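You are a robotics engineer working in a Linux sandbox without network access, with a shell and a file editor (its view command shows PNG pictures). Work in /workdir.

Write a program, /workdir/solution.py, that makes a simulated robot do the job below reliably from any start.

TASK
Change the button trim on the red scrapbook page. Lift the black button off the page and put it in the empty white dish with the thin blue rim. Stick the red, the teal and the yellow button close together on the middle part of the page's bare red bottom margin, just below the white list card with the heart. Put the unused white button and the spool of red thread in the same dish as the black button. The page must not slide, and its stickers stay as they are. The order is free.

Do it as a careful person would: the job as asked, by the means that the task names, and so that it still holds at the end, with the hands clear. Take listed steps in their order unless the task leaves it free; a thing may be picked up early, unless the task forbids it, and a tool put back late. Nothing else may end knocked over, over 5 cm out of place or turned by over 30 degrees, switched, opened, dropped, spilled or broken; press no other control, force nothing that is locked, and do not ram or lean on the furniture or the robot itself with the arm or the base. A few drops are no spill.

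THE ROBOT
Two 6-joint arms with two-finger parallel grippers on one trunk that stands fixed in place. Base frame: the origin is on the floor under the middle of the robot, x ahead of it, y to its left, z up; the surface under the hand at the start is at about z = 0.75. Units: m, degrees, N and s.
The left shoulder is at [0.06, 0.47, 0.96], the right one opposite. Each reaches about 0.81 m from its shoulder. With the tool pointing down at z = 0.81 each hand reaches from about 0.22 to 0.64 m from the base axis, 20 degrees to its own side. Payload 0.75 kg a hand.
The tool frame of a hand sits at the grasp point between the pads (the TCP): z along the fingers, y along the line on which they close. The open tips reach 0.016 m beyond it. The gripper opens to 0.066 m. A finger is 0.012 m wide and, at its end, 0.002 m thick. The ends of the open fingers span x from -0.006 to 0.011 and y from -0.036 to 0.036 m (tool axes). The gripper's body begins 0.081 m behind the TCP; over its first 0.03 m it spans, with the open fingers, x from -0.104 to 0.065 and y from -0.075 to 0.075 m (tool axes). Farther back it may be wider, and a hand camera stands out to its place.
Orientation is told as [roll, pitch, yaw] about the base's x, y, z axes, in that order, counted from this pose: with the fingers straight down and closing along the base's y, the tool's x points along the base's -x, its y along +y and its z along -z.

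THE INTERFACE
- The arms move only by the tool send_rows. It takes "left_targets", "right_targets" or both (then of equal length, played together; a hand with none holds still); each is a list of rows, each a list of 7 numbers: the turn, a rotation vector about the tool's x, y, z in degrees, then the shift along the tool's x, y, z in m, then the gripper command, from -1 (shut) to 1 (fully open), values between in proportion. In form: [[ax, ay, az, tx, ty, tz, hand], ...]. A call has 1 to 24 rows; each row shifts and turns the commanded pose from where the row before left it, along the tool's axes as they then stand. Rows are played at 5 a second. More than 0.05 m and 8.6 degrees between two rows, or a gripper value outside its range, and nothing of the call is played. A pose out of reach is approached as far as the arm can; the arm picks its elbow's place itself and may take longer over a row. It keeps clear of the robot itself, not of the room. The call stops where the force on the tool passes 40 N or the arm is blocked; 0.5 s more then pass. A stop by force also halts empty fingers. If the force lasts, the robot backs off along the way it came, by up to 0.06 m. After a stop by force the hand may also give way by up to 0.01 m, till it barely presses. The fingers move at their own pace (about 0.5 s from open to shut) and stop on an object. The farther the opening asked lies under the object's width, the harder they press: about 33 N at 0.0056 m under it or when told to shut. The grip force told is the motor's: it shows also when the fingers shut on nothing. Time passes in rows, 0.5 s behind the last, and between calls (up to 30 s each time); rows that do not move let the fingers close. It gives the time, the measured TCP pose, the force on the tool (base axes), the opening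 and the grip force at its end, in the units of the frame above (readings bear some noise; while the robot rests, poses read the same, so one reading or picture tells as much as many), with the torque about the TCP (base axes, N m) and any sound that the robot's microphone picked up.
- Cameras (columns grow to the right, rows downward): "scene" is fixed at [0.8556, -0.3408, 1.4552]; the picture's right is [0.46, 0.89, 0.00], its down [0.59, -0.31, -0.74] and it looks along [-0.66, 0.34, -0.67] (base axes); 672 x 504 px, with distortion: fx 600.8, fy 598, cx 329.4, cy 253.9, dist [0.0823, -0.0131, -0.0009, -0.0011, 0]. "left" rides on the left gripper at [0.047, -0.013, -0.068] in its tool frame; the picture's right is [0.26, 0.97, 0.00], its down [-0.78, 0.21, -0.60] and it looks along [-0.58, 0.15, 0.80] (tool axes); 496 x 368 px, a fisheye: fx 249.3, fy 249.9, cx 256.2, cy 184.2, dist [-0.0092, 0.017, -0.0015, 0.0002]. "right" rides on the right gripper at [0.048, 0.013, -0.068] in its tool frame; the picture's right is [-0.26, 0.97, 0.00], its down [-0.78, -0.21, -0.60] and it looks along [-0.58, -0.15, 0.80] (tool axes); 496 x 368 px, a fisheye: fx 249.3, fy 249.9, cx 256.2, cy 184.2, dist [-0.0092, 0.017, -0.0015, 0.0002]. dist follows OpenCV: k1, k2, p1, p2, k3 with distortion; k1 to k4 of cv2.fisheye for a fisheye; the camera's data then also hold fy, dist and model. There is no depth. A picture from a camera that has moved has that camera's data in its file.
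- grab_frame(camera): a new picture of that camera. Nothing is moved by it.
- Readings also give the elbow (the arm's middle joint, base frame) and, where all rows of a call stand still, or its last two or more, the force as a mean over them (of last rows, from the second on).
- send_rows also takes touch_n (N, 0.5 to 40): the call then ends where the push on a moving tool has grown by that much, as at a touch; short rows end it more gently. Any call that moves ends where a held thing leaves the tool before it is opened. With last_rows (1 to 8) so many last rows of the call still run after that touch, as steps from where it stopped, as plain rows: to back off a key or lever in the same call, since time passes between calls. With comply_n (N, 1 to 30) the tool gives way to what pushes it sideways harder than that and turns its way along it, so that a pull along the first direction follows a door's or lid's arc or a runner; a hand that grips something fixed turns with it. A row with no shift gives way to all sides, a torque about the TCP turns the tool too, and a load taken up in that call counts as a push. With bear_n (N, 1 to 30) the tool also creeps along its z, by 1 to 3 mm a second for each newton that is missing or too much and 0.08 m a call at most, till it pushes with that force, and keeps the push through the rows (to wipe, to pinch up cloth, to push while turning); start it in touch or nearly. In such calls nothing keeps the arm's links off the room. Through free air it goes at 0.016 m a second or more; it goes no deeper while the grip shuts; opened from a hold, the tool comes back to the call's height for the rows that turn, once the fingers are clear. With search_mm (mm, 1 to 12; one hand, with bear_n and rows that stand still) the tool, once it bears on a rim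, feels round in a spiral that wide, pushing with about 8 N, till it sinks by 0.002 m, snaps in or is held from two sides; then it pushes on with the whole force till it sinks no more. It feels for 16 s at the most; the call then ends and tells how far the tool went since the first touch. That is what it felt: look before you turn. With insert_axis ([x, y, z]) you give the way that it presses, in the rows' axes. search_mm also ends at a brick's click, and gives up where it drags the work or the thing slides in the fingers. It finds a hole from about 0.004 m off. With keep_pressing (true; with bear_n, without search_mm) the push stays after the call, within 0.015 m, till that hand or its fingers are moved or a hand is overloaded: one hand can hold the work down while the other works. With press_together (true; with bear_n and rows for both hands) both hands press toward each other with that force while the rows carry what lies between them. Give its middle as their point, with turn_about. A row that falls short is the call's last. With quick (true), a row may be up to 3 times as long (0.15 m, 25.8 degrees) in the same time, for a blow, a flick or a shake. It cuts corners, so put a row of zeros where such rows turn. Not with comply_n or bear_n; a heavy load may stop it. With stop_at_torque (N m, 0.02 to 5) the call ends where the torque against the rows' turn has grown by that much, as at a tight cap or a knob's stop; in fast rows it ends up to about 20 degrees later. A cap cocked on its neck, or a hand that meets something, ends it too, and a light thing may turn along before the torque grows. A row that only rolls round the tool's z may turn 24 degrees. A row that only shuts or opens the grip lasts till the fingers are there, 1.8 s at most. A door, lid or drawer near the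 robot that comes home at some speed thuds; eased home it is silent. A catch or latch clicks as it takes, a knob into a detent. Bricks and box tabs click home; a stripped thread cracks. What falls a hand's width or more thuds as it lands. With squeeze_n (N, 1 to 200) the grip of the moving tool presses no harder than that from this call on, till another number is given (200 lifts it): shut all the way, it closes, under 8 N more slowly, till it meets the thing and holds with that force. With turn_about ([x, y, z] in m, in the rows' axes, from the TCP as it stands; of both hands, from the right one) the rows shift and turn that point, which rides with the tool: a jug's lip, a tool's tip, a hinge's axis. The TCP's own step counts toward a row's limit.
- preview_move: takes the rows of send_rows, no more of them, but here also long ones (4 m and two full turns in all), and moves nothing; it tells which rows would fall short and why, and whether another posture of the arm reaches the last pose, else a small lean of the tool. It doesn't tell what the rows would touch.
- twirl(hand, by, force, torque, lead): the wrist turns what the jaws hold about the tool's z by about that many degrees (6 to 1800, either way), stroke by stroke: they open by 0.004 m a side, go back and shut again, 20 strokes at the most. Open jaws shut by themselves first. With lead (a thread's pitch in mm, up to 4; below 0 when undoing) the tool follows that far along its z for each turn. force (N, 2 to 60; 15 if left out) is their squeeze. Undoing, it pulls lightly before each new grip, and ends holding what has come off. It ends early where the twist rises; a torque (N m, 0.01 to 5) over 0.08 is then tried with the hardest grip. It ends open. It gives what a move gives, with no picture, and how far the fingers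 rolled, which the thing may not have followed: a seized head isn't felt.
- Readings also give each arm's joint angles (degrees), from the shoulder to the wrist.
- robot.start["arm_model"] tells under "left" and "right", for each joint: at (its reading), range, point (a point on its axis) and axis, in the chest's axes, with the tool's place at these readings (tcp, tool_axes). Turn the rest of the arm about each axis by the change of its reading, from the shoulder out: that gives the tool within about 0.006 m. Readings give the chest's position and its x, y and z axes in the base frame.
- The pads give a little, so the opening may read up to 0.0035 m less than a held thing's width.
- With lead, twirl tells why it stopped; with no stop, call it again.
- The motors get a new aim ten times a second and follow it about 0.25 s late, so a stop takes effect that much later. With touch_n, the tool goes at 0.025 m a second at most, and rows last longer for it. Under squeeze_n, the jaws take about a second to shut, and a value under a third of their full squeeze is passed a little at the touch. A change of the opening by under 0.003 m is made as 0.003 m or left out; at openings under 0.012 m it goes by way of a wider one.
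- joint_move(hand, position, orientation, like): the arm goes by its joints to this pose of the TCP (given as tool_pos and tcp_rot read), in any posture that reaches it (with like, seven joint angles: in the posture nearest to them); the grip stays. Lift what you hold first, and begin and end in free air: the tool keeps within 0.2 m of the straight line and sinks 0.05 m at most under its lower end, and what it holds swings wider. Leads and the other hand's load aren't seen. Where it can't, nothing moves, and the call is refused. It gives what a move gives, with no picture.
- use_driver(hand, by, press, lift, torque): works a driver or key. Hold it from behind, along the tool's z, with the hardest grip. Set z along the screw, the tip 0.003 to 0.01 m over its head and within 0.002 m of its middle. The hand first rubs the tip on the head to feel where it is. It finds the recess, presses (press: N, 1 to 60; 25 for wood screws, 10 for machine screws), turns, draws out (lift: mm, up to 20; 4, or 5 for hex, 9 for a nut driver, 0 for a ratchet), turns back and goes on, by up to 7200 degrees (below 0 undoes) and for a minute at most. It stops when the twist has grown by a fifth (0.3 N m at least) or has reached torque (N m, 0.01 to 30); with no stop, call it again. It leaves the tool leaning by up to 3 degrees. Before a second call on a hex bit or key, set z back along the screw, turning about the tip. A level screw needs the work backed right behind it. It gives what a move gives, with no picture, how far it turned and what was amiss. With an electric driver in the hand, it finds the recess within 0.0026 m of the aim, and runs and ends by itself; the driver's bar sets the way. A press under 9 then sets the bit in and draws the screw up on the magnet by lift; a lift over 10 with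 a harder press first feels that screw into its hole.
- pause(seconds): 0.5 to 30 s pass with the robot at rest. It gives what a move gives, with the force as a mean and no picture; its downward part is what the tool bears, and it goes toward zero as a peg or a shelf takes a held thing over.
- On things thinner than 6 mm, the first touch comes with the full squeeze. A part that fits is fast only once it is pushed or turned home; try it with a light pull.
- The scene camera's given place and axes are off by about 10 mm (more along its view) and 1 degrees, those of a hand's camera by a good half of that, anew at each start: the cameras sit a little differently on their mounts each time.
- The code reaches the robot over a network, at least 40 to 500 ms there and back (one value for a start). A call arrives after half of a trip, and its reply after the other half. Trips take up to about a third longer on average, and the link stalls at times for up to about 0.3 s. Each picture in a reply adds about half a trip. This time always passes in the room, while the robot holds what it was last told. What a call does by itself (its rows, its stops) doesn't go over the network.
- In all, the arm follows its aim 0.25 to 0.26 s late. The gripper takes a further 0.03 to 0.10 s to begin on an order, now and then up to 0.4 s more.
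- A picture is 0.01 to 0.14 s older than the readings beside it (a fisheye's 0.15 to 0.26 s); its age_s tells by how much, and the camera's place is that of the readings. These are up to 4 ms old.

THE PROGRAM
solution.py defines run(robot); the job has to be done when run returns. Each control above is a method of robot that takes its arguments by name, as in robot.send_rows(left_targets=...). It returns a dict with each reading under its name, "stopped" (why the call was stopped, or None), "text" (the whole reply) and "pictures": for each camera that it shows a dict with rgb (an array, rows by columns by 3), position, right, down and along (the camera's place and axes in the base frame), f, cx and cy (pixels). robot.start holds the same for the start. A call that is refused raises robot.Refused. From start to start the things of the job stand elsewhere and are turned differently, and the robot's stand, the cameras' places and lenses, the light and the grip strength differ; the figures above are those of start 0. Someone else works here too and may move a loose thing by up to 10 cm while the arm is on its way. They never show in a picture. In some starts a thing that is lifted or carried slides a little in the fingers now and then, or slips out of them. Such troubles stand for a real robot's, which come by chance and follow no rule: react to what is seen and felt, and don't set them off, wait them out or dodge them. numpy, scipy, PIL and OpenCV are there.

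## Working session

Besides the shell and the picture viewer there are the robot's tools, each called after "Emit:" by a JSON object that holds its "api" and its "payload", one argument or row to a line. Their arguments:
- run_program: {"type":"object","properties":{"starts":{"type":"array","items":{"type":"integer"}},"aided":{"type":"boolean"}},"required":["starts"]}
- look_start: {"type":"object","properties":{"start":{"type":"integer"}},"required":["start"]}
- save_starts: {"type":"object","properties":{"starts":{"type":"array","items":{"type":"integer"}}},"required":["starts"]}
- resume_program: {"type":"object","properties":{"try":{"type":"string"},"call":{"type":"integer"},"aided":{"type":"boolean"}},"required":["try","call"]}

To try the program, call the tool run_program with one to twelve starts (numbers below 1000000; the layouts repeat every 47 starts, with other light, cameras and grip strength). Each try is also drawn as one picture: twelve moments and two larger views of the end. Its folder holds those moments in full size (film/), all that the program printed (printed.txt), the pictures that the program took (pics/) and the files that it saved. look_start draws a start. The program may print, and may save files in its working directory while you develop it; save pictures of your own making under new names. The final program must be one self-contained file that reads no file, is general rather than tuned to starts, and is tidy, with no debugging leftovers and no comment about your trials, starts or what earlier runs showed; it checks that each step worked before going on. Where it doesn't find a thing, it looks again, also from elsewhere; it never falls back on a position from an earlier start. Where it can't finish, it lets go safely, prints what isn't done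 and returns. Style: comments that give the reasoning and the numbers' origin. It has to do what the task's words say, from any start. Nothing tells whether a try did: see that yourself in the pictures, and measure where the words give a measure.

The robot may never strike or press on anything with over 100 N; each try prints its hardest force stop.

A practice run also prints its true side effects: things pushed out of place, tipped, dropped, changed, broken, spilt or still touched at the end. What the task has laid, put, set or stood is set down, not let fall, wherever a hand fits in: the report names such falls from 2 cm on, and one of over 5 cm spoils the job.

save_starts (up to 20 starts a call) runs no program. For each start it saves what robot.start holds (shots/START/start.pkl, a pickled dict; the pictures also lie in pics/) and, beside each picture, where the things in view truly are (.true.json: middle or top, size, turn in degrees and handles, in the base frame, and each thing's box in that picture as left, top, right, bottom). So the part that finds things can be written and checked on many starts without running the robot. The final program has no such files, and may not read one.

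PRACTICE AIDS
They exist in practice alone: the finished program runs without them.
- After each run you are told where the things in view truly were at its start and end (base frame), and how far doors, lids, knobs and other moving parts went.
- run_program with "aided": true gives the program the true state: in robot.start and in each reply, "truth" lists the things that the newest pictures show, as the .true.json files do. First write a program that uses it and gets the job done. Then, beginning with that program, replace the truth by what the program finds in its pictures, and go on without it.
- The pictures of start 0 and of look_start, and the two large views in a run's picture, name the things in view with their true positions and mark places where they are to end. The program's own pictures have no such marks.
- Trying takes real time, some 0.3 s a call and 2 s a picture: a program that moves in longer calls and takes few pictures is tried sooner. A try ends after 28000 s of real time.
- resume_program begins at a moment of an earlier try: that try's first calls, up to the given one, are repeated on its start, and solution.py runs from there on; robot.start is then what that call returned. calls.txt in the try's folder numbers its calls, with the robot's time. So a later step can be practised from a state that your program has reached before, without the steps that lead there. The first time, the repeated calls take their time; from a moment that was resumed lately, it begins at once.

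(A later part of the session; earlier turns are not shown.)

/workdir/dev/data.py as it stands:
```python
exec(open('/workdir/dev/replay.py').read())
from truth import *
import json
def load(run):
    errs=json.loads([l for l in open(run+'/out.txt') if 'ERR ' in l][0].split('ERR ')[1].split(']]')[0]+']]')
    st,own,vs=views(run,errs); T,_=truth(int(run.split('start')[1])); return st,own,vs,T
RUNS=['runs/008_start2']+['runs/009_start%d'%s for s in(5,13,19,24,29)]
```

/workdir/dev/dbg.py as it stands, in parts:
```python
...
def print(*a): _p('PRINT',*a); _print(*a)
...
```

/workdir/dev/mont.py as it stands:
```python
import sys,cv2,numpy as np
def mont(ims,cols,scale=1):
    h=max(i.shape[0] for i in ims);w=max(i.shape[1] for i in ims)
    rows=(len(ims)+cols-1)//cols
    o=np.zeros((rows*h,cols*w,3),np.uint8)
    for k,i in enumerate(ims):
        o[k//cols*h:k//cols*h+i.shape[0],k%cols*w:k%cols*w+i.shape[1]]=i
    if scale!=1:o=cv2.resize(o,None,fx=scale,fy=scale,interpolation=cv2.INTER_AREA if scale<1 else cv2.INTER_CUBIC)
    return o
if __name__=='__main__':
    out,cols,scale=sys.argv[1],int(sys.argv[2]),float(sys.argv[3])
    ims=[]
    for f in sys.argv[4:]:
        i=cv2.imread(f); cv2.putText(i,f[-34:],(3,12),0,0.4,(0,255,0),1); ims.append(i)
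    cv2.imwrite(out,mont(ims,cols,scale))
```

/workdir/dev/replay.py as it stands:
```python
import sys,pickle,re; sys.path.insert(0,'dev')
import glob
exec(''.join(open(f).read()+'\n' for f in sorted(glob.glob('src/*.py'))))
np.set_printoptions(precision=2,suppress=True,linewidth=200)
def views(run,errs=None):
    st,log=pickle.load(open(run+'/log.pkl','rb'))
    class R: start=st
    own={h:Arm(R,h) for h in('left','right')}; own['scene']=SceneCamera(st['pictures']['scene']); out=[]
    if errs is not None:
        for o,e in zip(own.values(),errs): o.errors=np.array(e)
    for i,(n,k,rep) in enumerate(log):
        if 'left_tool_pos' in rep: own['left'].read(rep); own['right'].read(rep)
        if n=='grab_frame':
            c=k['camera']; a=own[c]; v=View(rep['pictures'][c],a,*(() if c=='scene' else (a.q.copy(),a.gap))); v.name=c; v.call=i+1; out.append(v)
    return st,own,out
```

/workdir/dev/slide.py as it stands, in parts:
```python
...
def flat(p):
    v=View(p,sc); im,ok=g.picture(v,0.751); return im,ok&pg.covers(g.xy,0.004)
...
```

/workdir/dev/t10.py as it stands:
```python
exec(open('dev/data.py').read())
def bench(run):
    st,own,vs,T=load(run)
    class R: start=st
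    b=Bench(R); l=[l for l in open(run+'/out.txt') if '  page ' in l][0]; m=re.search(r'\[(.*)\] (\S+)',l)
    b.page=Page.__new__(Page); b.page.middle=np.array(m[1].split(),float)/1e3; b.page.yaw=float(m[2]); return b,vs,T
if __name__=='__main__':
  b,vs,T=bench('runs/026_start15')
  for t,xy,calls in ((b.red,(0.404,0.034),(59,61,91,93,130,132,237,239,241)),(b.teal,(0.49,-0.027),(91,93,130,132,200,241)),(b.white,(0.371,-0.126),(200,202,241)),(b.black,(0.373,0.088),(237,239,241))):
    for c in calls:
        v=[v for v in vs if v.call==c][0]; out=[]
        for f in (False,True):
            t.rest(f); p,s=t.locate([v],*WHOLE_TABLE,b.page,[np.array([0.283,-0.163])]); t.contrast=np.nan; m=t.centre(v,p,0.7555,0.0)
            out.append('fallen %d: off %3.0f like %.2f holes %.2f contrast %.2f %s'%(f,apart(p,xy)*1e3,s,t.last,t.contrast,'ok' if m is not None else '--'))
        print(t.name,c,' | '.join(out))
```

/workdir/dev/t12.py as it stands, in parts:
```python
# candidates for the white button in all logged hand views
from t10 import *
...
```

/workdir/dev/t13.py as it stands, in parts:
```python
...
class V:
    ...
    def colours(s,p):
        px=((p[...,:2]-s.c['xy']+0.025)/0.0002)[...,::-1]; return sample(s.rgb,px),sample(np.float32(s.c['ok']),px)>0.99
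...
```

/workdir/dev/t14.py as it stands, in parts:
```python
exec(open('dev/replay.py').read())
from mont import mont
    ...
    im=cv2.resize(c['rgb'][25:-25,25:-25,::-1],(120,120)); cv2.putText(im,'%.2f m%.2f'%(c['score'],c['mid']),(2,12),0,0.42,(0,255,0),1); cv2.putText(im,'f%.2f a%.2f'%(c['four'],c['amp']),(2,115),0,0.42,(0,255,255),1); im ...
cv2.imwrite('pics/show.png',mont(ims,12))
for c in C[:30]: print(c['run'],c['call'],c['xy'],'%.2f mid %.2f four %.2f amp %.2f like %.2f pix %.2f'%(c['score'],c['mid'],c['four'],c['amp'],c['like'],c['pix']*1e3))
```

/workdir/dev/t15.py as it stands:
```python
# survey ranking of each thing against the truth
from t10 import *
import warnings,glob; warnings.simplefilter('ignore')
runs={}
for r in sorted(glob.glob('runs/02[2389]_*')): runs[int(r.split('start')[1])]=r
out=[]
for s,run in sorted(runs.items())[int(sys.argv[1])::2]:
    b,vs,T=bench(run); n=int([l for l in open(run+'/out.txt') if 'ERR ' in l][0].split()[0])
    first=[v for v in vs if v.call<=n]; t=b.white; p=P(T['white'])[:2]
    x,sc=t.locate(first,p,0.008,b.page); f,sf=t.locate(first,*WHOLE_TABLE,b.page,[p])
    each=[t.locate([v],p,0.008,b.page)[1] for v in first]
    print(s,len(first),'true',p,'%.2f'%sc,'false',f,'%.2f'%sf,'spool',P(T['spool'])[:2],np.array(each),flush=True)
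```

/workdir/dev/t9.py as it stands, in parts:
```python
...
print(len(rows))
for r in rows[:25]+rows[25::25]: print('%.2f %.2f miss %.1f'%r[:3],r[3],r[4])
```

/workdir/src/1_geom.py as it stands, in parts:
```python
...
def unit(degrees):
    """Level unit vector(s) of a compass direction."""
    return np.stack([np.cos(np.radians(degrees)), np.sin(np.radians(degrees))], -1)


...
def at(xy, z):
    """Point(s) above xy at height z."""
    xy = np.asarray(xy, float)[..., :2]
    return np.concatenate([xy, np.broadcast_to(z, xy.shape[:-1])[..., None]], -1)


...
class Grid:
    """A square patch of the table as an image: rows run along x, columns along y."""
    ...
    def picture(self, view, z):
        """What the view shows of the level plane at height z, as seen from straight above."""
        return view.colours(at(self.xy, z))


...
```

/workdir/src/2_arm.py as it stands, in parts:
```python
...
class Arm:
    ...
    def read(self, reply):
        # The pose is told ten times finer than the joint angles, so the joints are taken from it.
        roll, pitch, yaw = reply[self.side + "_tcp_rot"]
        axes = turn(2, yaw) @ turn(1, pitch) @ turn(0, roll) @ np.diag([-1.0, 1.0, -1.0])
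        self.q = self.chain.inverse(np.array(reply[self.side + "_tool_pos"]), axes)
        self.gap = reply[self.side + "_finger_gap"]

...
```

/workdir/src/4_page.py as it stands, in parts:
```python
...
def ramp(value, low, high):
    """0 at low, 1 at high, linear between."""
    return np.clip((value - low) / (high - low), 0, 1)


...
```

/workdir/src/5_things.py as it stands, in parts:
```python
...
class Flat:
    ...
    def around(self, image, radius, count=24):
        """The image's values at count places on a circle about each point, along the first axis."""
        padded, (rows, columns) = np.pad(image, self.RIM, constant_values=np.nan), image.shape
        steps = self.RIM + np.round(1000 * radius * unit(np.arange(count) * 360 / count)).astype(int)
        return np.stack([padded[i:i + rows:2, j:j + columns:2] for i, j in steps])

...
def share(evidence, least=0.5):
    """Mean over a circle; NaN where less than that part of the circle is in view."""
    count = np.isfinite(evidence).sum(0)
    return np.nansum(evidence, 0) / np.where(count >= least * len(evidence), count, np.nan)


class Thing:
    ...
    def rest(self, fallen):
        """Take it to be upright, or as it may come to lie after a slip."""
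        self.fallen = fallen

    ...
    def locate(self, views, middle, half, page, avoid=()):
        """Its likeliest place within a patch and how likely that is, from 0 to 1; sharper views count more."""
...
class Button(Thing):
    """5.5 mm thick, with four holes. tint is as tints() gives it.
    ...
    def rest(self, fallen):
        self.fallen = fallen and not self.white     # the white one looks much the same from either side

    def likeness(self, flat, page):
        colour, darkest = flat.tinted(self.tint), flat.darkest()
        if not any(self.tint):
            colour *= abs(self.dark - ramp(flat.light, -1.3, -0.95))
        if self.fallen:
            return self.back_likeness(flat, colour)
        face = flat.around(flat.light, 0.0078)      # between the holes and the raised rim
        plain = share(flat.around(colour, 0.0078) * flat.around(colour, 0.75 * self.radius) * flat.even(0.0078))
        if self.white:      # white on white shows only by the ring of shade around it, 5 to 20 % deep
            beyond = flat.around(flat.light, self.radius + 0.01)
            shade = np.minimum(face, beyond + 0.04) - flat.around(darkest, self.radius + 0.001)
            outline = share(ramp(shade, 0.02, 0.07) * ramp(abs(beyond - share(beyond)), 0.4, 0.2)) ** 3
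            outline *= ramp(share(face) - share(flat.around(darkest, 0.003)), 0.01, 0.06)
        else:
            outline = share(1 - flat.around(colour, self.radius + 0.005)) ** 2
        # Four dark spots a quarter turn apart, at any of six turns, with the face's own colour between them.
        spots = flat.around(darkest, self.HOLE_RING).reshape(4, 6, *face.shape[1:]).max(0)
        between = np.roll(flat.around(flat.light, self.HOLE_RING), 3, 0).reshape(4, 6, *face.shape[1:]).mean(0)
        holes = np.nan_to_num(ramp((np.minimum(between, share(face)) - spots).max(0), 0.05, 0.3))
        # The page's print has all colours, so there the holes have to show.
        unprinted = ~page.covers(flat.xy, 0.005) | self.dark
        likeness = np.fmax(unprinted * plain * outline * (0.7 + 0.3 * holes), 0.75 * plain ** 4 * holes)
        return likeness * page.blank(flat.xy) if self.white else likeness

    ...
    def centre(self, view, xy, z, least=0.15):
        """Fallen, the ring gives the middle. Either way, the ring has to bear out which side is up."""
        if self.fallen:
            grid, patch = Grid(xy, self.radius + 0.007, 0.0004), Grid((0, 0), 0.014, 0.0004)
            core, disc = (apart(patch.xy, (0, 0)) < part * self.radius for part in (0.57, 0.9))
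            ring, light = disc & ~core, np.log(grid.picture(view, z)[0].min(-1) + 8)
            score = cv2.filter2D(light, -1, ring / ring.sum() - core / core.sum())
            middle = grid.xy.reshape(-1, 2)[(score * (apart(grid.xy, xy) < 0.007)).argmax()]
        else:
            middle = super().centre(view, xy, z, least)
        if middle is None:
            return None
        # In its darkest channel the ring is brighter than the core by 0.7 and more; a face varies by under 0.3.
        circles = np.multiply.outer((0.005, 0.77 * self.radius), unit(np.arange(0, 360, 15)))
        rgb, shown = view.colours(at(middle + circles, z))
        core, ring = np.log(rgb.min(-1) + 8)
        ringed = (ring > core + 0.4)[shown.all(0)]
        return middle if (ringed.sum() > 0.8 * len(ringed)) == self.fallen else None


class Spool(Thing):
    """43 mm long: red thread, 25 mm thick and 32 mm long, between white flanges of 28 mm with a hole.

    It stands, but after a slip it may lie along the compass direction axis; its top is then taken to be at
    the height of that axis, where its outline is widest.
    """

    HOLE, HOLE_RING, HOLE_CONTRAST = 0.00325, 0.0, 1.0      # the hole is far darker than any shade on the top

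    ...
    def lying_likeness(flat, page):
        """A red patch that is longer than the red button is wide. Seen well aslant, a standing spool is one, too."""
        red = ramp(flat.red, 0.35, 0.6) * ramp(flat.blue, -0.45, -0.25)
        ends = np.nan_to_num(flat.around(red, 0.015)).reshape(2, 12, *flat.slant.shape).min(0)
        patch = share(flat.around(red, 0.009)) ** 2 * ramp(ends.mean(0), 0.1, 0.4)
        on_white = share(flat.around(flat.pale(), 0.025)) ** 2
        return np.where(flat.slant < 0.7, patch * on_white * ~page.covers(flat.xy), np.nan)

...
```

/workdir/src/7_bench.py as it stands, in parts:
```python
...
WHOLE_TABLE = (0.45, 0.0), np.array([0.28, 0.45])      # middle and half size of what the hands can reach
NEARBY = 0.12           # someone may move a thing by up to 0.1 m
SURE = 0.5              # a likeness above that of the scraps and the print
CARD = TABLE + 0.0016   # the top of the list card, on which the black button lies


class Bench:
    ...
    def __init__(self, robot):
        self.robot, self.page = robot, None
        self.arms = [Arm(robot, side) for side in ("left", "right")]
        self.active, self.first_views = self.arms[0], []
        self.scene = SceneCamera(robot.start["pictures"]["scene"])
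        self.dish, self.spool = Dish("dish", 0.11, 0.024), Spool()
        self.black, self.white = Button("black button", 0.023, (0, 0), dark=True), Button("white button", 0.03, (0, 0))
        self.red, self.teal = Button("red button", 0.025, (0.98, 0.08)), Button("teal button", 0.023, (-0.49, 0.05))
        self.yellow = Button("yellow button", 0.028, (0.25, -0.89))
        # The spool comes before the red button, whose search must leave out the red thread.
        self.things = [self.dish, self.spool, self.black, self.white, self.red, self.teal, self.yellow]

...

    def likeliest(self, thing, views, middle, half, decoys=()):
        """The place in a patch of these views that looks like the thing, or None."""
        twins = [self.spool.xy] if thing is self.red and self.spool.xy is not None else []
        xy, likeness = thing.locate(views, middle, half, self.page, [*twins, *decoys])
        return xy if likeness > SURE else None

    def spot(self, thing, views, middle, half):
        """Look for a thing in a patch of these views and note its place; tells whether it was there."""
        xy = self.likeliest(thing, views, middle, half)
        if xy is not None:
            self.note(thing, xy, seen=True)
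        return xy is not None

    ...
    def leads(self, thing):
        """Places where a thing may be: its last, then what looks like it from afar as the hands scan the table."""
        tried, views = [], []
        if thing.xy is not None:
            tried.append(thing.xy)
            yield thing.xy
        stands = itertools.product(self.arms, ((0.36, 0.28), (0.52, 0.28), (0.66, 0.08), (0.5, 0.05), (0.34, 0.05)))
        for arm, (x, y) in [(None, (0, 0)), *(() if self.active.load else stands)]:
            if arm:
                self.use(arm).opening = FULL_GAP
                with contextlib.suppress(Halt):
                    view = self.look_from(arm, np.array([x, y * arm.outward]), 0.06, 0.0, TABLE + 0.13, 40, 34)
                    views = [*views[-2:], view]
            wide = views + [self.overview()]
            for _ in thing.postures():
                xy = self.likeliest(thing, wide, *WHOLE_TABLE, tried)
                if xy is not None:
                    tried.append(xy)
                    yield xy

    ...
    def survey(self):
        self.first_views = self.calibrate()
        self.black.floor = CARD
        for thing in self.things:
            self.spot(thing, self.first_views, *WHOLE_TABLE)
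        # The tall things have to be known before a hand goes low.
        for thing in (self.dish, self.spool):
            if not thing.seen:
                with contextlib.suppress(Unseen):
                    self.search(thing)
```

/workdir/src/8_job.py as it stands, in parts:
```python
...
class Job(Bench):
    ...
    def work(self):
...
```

```bash
cd /workdir && cp -r src src_bak5 && cat > dev/t16.py <<'E'
# replay logged runs through the code that made them; record ring statistics of every successful centre call
import sys,glob,pickle,warnings; warnings.simplefilter('ignore')
exec(''.join(open(f).read()+'\n' for f in sorted(glob.glob('src_bak5/*.py'))))
class Done(BaseException): pass
class Fake:
    class Refused(Exception): pass
    def __init__(s,run): s.start,s.log=pickle.load(open(run+'/log.pkl','rb')); s.i=0
    def __getattr__(s,n):
        def f(**k):
            if s.i>=len(s.log) or s.log[s.i][0]!=n: raise Done()
            s.i+=1; return s.log[s.i-1][2]
        return f
out=[]; old=Button.centre
def centre(s,view,xy,z,least=0.15):
    m=old(s,view,xy,z,least)
    if m is not None:
        rgb,ok=Grid(m,0.02,0.0002).picture(view,z); r={}
        for c in (0.001,0.005):
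            col,shown=view.colours(at(m+np.multiply.outer((c,0.77*s.radius),unit(np.arange(0,360,15))),z))
            core,ring=np.log(col.min(-1)+8); sh=shown.all(0); r[c]=((ring>core+0.4)[sh].mean(),np.median((ring-core)[sh]))
        out.append(dict(run=run,call=R.i,name=s.name,fallen=s.fallen,least=least,r=r,rgb=np.uint8(rgb),xy=m))
    return m
Button.centre=centre
for run in sorted(glob.glob('runs/02[789]_*'))[int(sys.argv[1])::2]:
    R=Fake(run)
    try: Job(R).work()
    except Done: pass
    print(run,R.i,len(R.log),flush=True)
pickle.dump(out,open('/tmp/cen%s.pkl'%sys.argv[1],'wb'))
E
(timeout 560 python dev/t16.py 0 > /tmp/a0.txt 2>&1 &  timeout 560 python dev/t16.py 1 > /tmp/a1.txt 2>&1; wait); grep runs/ /tmp/a0.txt /tmp/a1.txt; tail -3 /tmp/a0.txt
```

```text
/tmp/a0.txt:runs/027_start10 31 552
/tmp/a0.txt:runs/027_start6 33 619
/tmp/a0.txt:runs/028_start19 334 334
/tmp/a0.txt:runs/028_start25 293 293
/tmp/a0.txt:runs/028_start27 254 254
/tmp/a0.txt:runs/028_start3 331 331
/tmp/a0.txt:runs/029_start31 240 240
/tmp/a0.txt:runs/029_start33 337 337
/tmp/a0.txt:runs/029_start35 308 308
/tmp/a1.txt:runs/027_start18 31 551
/tmp/a1.txt:runs/028_start13 287 287
/tmp/a1.txt:runs/028_start24 297 297
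/tmp/a1.txt:runs/028_start26 332 332
/tmp/a1.txt:runs/028_start28 266 266
/tmp/a1.txt:runs/029_start30 259 259
/tmp/a1.txt:runs/029_start32 280 280
/tmp/a1.txt:runs/029_start34 295 295
/tmp/a1.txt:runs/029_start36 366 366
the teal button has been moved
The job is done.
runs/029_start35 308 308
```

```bash
cd /workdir && cat > dev/t17.py <<'E'
exec(open('dev/replay.py').read())
from mont import mont
C=pickle.load(open('/tmp/cen0.pkl','rb'))+pickle.load(open('/tmp/cen1.pkl','rb'))
ims=[]
for name in ('black button','white button','red button','teal button','yellow button'):
    c=[x for x in C if x['name']==name and not x['fallen']]; c.sort(key=lambda x:-x['r'][0.001][1])
    print(name,len(c),'fallen',sum(x['name']==name and x['fallen'] for x in C))
    print('  med',np.array([x['r'][0.001][1] for x in c[:24]])); print('  share',np.array([x['r'][0.001][0] for x in c[:24]]))
    for x in c[:24 if name[0]=='w' else 12]:
        im=cv2.resize(x['rgb'][:,:,::-1],(120,120)); cv2.putText(im,'%.2f %.2f'%x['r'][0.001],(2,12),0,0.42,(0,255,0),1); ims.append(im)
cv2.imwrite('pics/show.png',mont(ims,12))
print([(x['name'],x['r']) for x in C if x['fallen']])
E
python dev/t17.py
```

```text
black button 169 fallen 0
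  med [ 0.07  0.05  0.03  0.03  0.03  0.01  0.01  0.01  0.01  0.01  0.01  0.01  0.01 -0.   -0.   -0.01 -0.01 -0.01 -0.01 -0.01 -0.02 -0.02 -0.02 -0.02]
  share [0.   0.   0.04 0.   0.   0.   0.   0.   0.   0.   0.04 0.   0.04 0.17 0.04 0.   0.   0.   0.   0.   0.   0.   0.   0.  ]
white button 102 fallen 0
  med [2.74 2.57 2.54 2.53 2.51 2.43 2.24 1.98 1.95 1.19 1.17 1.17 1.17 1.16 1.16 0.3  0.29 0.19 0.16 0.15 0.15 0.1  0.09 0.07]
  share [1.   1.   1.   1.   1.   1.   1.   1.   1.   1.   1.   1.   1.   1.   1.   0.38 0.38 0.17 0.04 0.   0.   0.   0.   0.  ]
red button 141 fallen 0
  med [ 0.07  0.04  0.01  0.01 -0.   -0.01 -0.01 -0.02 -0.03 -0.03 -0.03 -0.03 -0.04 -0.04 -0.04 -0.04 -0.04 -0.04 -0.04 -0.05 -0.05 -0.05 -0.05 -0.05]
  share [0. 0. 0. 0. 0. 0. 0. 0. 0. 0. 0. 0. 0. 0. 0. 0. 0. 0. 0. 0. 0. 0. 0. 0.]
teal button 133 fallen 0
  med [ 0.13  0.12  0.06  0.06  0.04  0.03  0.02  0.02  0.01  0.01  0.01  0.   -0.01 -0.01 -0.01 -0.02 -0.02 -0.02 -0.02 -0.03 -0.03 -0.03 -0.03 -0.03]
  share [0.   0.   0.   0.   0.   0.   0.   0.   0.21 0.   0.   0.   0.   0.   0.   0.   0.   0.   0.   0.   0.   0.   0.   0.  ]
yellow button 125 fallen 0
  med [0.26 0.12 0.11 0.11 0.06 0.05 0.05 0.04 0.04 0.04 0.03 0.03 0.03 0.03 0.02 0.02 0.02 0.02 0.02 0.02 0.01 0.01 0.01 0.  ]
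  share [0.29 0.   0.   0.   0.   0.   0.   0.   0.   0.   0.   0.   0.   0.   0.   0.   0.   0.   0.   0.04 0.   0.   0.   0.  ]
[]
```

View /workdir/pics/show.png

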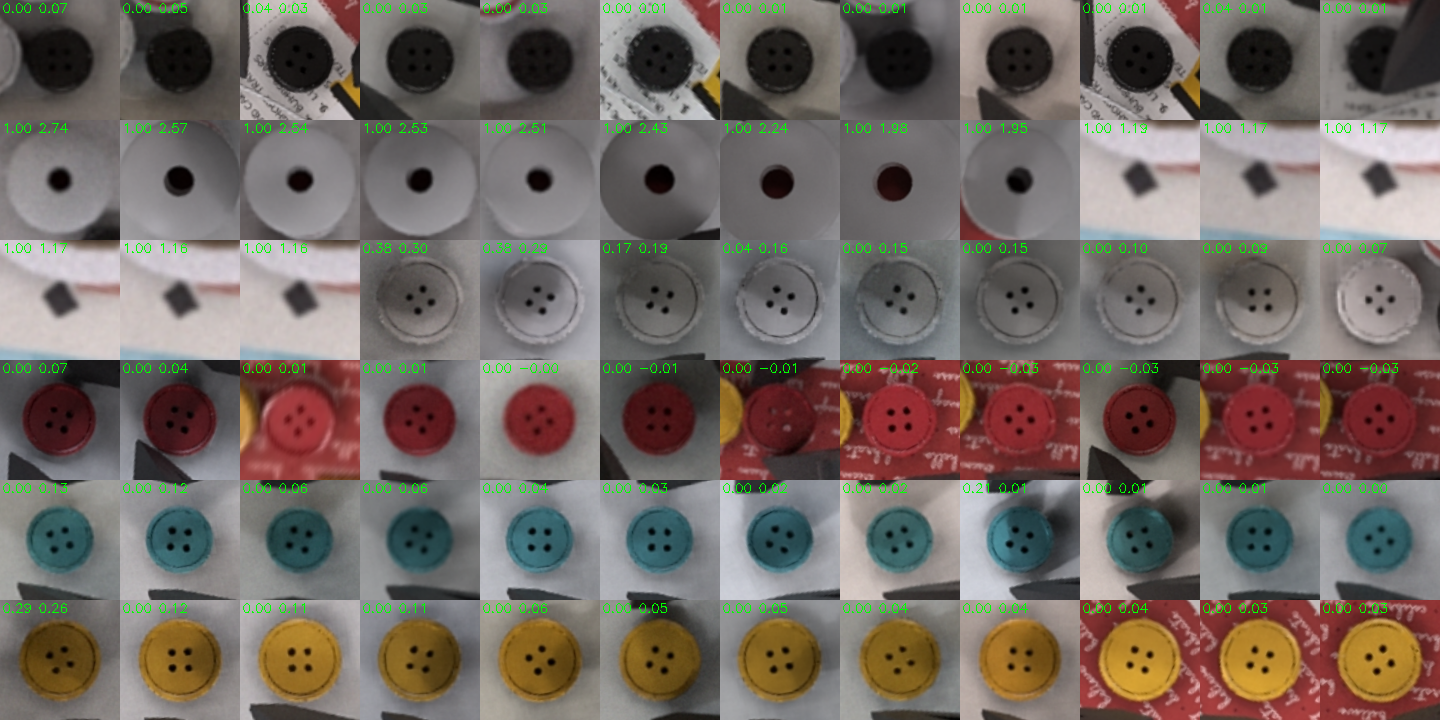

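```bash
cd /workdir && cat > dev/t18.py <<'E'
from t10 import *
import warnings,glob; warnings.simplefilter('ignore')
for run in ['runs/026_start15']+sorted(glob.glob('runs/027_*')):
    b,vs,T=bench(run); res=[]
    for v in vs:
        if v.name=='scene' or v.position[2]>0.95: continue
        for t in (b.red,b.teal,b.yellow,b.black):
            t.rest(True); p,s=t.locate([v],v.position[:2],0.1,b.page)
            if s<0.5: continue
            m=t.centre(v,p,0.7555)
            if m is None: continue
            r=[]
            for c in (0.005,0.001):
                col,shown=v.colours(at(m+np.multiply.outer((c,0.77*t.radius),unit(np.arange(0,360,15))),0.7555))
                core,ring=np.log(col.min(-1)+8); sh=shown.all(0); r+=[(ring>core+0.4)[sh].mean(),np.median((ring-core)[sh])]
            res.append((t.name,r))
    for n in set(x[0] for x in res):
        a=np.array([x[1] for x in res if x[0]==n]); print(run,n,len(a),'min',a.min(0),flush=True)
E
timeout 560 python dev/t18.py
```

```text
runs/026_start15 black button 1 min [1.   1.61 1.   1.42]
runs/026_start15 red button 9 min [1.   0.87 1.   0.8 ]
runs/026_start15 teal button 4 min [1.   0.68 1.   0.53]
runs/027_start10 yellow button 2 min [1.   1.09 1.   1.03]
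runs/027_start10 teal button 6 min [0.92 0.67 0.62 0.48]
runs/027_start10 red button 4 min [1.   1.18 1.   1.  ]
runs/027_start18 yellow button 2 min [1.   1.09 1.   0.99]
runs/027_start18 black button 10 min [1.   1.47 1.   1.27]
runs/027_start18 teal button 19 min [1.   0.7  1.   0.54]
runs/027_start18 red button 10 min [1.   0.79 1.   0.62]
runs/027_start6 yellow button 3 min [1.   0.95 1.   0.81]
runs/027_start6 black button 3 min [1.   1.49 1.   1.38]
runs/027_start6 red button 12 min [1.   1.03 0.96 0.87]
```

```bash
cd /workdir && python - <<'E'
p='src/5_things.py'; s=open(p).read()
old=s[s.index("        # In its darkest channel the ring is brighter"):s.index("class Spool(Thing):")]
new='''        circles = np.multiply.outer((0.001, 0.005, 0.77 * self.radius), unit(np.arange(0, 360, 15)))
        rgb, shown = view.colours(at(middle + circles, z))
        hub, core, ring = np.log(rgb.min(-1) + 8)[:, shown.all(0)]
        # In its darkest channel the ring is brighter than the core by 0.7 and more; a face varies by under 0.3.
        ringed = (ring > core + 0.4).sum() > 0.8 * len(ring)
        # One large dark spot, such as the spool's hole, covers the places of all four holes, but the hub as well.
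        blotted = (ring > hub + 0.5).sum() > 0.5 * len(ring)
        return middle if (ringed if self.fallen else not (ringed or blotted)) else None


'''
s=s.replace(old,new)
old='''            outline *= ramp(share(face) - share(flat.around(darkest, 0.003)), 0.01, 0.06)
'''
new=old+'''            plain *= ramp(share(face) - share(flat.around(flat.light, 0.001, 4)), 0.5, 0.3)     # no dark hub
'''
s=s.replace(old,new); open(p,'w').write(s)
E
(python dev/t15.py 0 > /tmp/a0.txt &  python dev/t15.py 1 > /tmp/a1.txt; wait); sort -n /tmp/a0.txt /tmp/a1.txt | cut -c1-70
```

```text
3 13 true [ 0.4  -0.16] 0.73 false [0.57 0.33] 0.20 spool [ 0.32 -0.18
7 13 true [ 0.37 -0.33] 0.68 false [0.68 0.26] 0.21 spool [ 0.29 -0.24
9 13 true [ 0.4  -0.23] 0.56 false [ 0.64 -0.08] 0.33 spool [ 0.26 -0.
11 13 true [ 0.37 -0.12] 0.78 false [0.63 0.37] 0.26 spool [ 0.32 -0.1
12 13 true [ 0.32 -0.24] 0.50 false [0.66 0.33] 0.35 spool [ 0.37 -0.1
13 13 true [ 0.42 -0.19] 0.68 false [0.52 0.33] 0.36 spool [ 0.21 -0.1
14 13 true [ 0.43 -0.21] 0.66 false [0.68 0.37] 0.25 spool [0.26 0.01]
15 13 true [ 0.38 -0.21] 0.40 false [0.58 0.35] 0.18 spool [ 0.28 -0.1
16 13 true [ 0.38 -0.2 ] 0.71 false [0.68 0.31] 0.29 spool [ 0.22 -0.1
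17 13 true [ 0.41 -0.1 ] 0.77 false [0.53 0.28] 0.26 spool [ 0.22 -0.1
18 13 true [ 0.36 -0.2 ] 0.59 false [0.53 0.33] 0.19 spool [ 0.25 -0.0
19 13 true [ 0.43 -0.17] 0.77 false [ 0.26 -0.01] 0.13 spool [ 0.27 -0
20 13 true [ 0.34 -0.09] 0.61 false [0.53 0.38] 0.19 spool [ 0.25 -0.0
21 13 true [ 0.38 -0.12] 0.66 false [0.68 0.35] 0.20 spool [ 0.41 -0.1
22 13 true [ 0.46 -0.19] 0.63 false [0.57 0.34] 0.26 spool [ 0.32 -0.1
23 13 true [ 0.36 -0.16] 0.75 false [0.68 0.27] 0.25 spool [ 0.28 -0.2
24 13 true [ 0.39 -0.34] 0.60 false [0.52 0.28] 0.26 spool [ 0.32 -0.2
25 13 true [ 0.35 -0.19] 0.54 false [0.54 0.29] 0.14 spool [ 0.28 -0.2
26 13 true [ 0.4  -0.13] 0.76 false [0.53 0.27] 0.20 spool [ 0.27 -0.1
27 13 true [ 0.39 -0.2 ] 0.71 false [0.7  0.41] 0.18 spool [ 0.25 -0.1
28 13 true [ 0.43 -0.18] 0.77 false [0.72 0.31] 0.29 spool [ 0.33 -0.2
29 13 true [ 0.35 -0.2 ] 0.50 false [0.49 0.33] 0.21 spool [ 0.2  -0.0
30 13 true [ 0.38 -0.14] 0.74 false [0.68 0.41] 0.19 spool [ 0.25 -0.1
31 13 true [ 0.34 -0.3 ] 0.67 false [0.47 0.33] 0.29 spool [ 0.32 -0.0
32 13 true [ 0.43 -0.27] 0.74 false [0.53 0.28] 0.16 spool [ 0.29 -0.1
33 13 true [ 0.26 -0.26] 0.64 false [0.72 0.05] 0.24 spool [ 0.28 -0.1
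34 13 true [ 0.37 -0.12] 0.71 false [0.69 0.4 ] 0.21 spool [0.27 0.02]
35 13 true [ 0.34 -0.19] 0.39 false [0.64 0.36] 0.26 spool [ 0.32 -0.0
36 13 true [ 0.29 -0.27] 0.70 false [0.53 0.3 ] 0.17 spool [ 0.26 -0.0
```

```bash
cd /workdir && python - <<'E'
p='src/7_bench.py'; s=open(p).read()
def rep(a,b):
    global s
    assert s.count(a)==1,a
    s=s.replace(a,b)
rep('''SURE = 0.5              # a likeness above that of the scraps and the print
''','''SURE = 0.5              # a likeness above that of the scraps and the print
FAINT = 0.35            # one that is worth a closer look: white on white may show no better from afar
''')
rep('''    def likeliest(self, thing, views, middle, half, decoys=()):''','''    def likeliest(self, thing, views, middle, half, least=SURE, decoys=()):''')
rep('''        return xy if likeness > SURE else None''','''        return xy if likeness > least else None''')
rep('''self.likeliest(thing, wide, *WHOLE_TABLE, tried)''','''self.likeliest(thing, wide, *WHOLE_TABLE, FAINT, tried)''')
rep('''            self.spot(thing, self.first_views, *WHOLE_TABLE)
''','''            if not self.spot(thing, self.first_views, *WHOLE_TABLE):
                thing.xy = self.likeliest(thing, self.first_views, *WHOLE_TABLE, FAINT)
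''')
open(p,'w').write(s)
E
cat src/*.py dev/dbg.py > solution.py; python -c "import ast;ast.parse(open('solution.py').read())"; awk 'length>120' src/*.py
```

```text
(no output)
```

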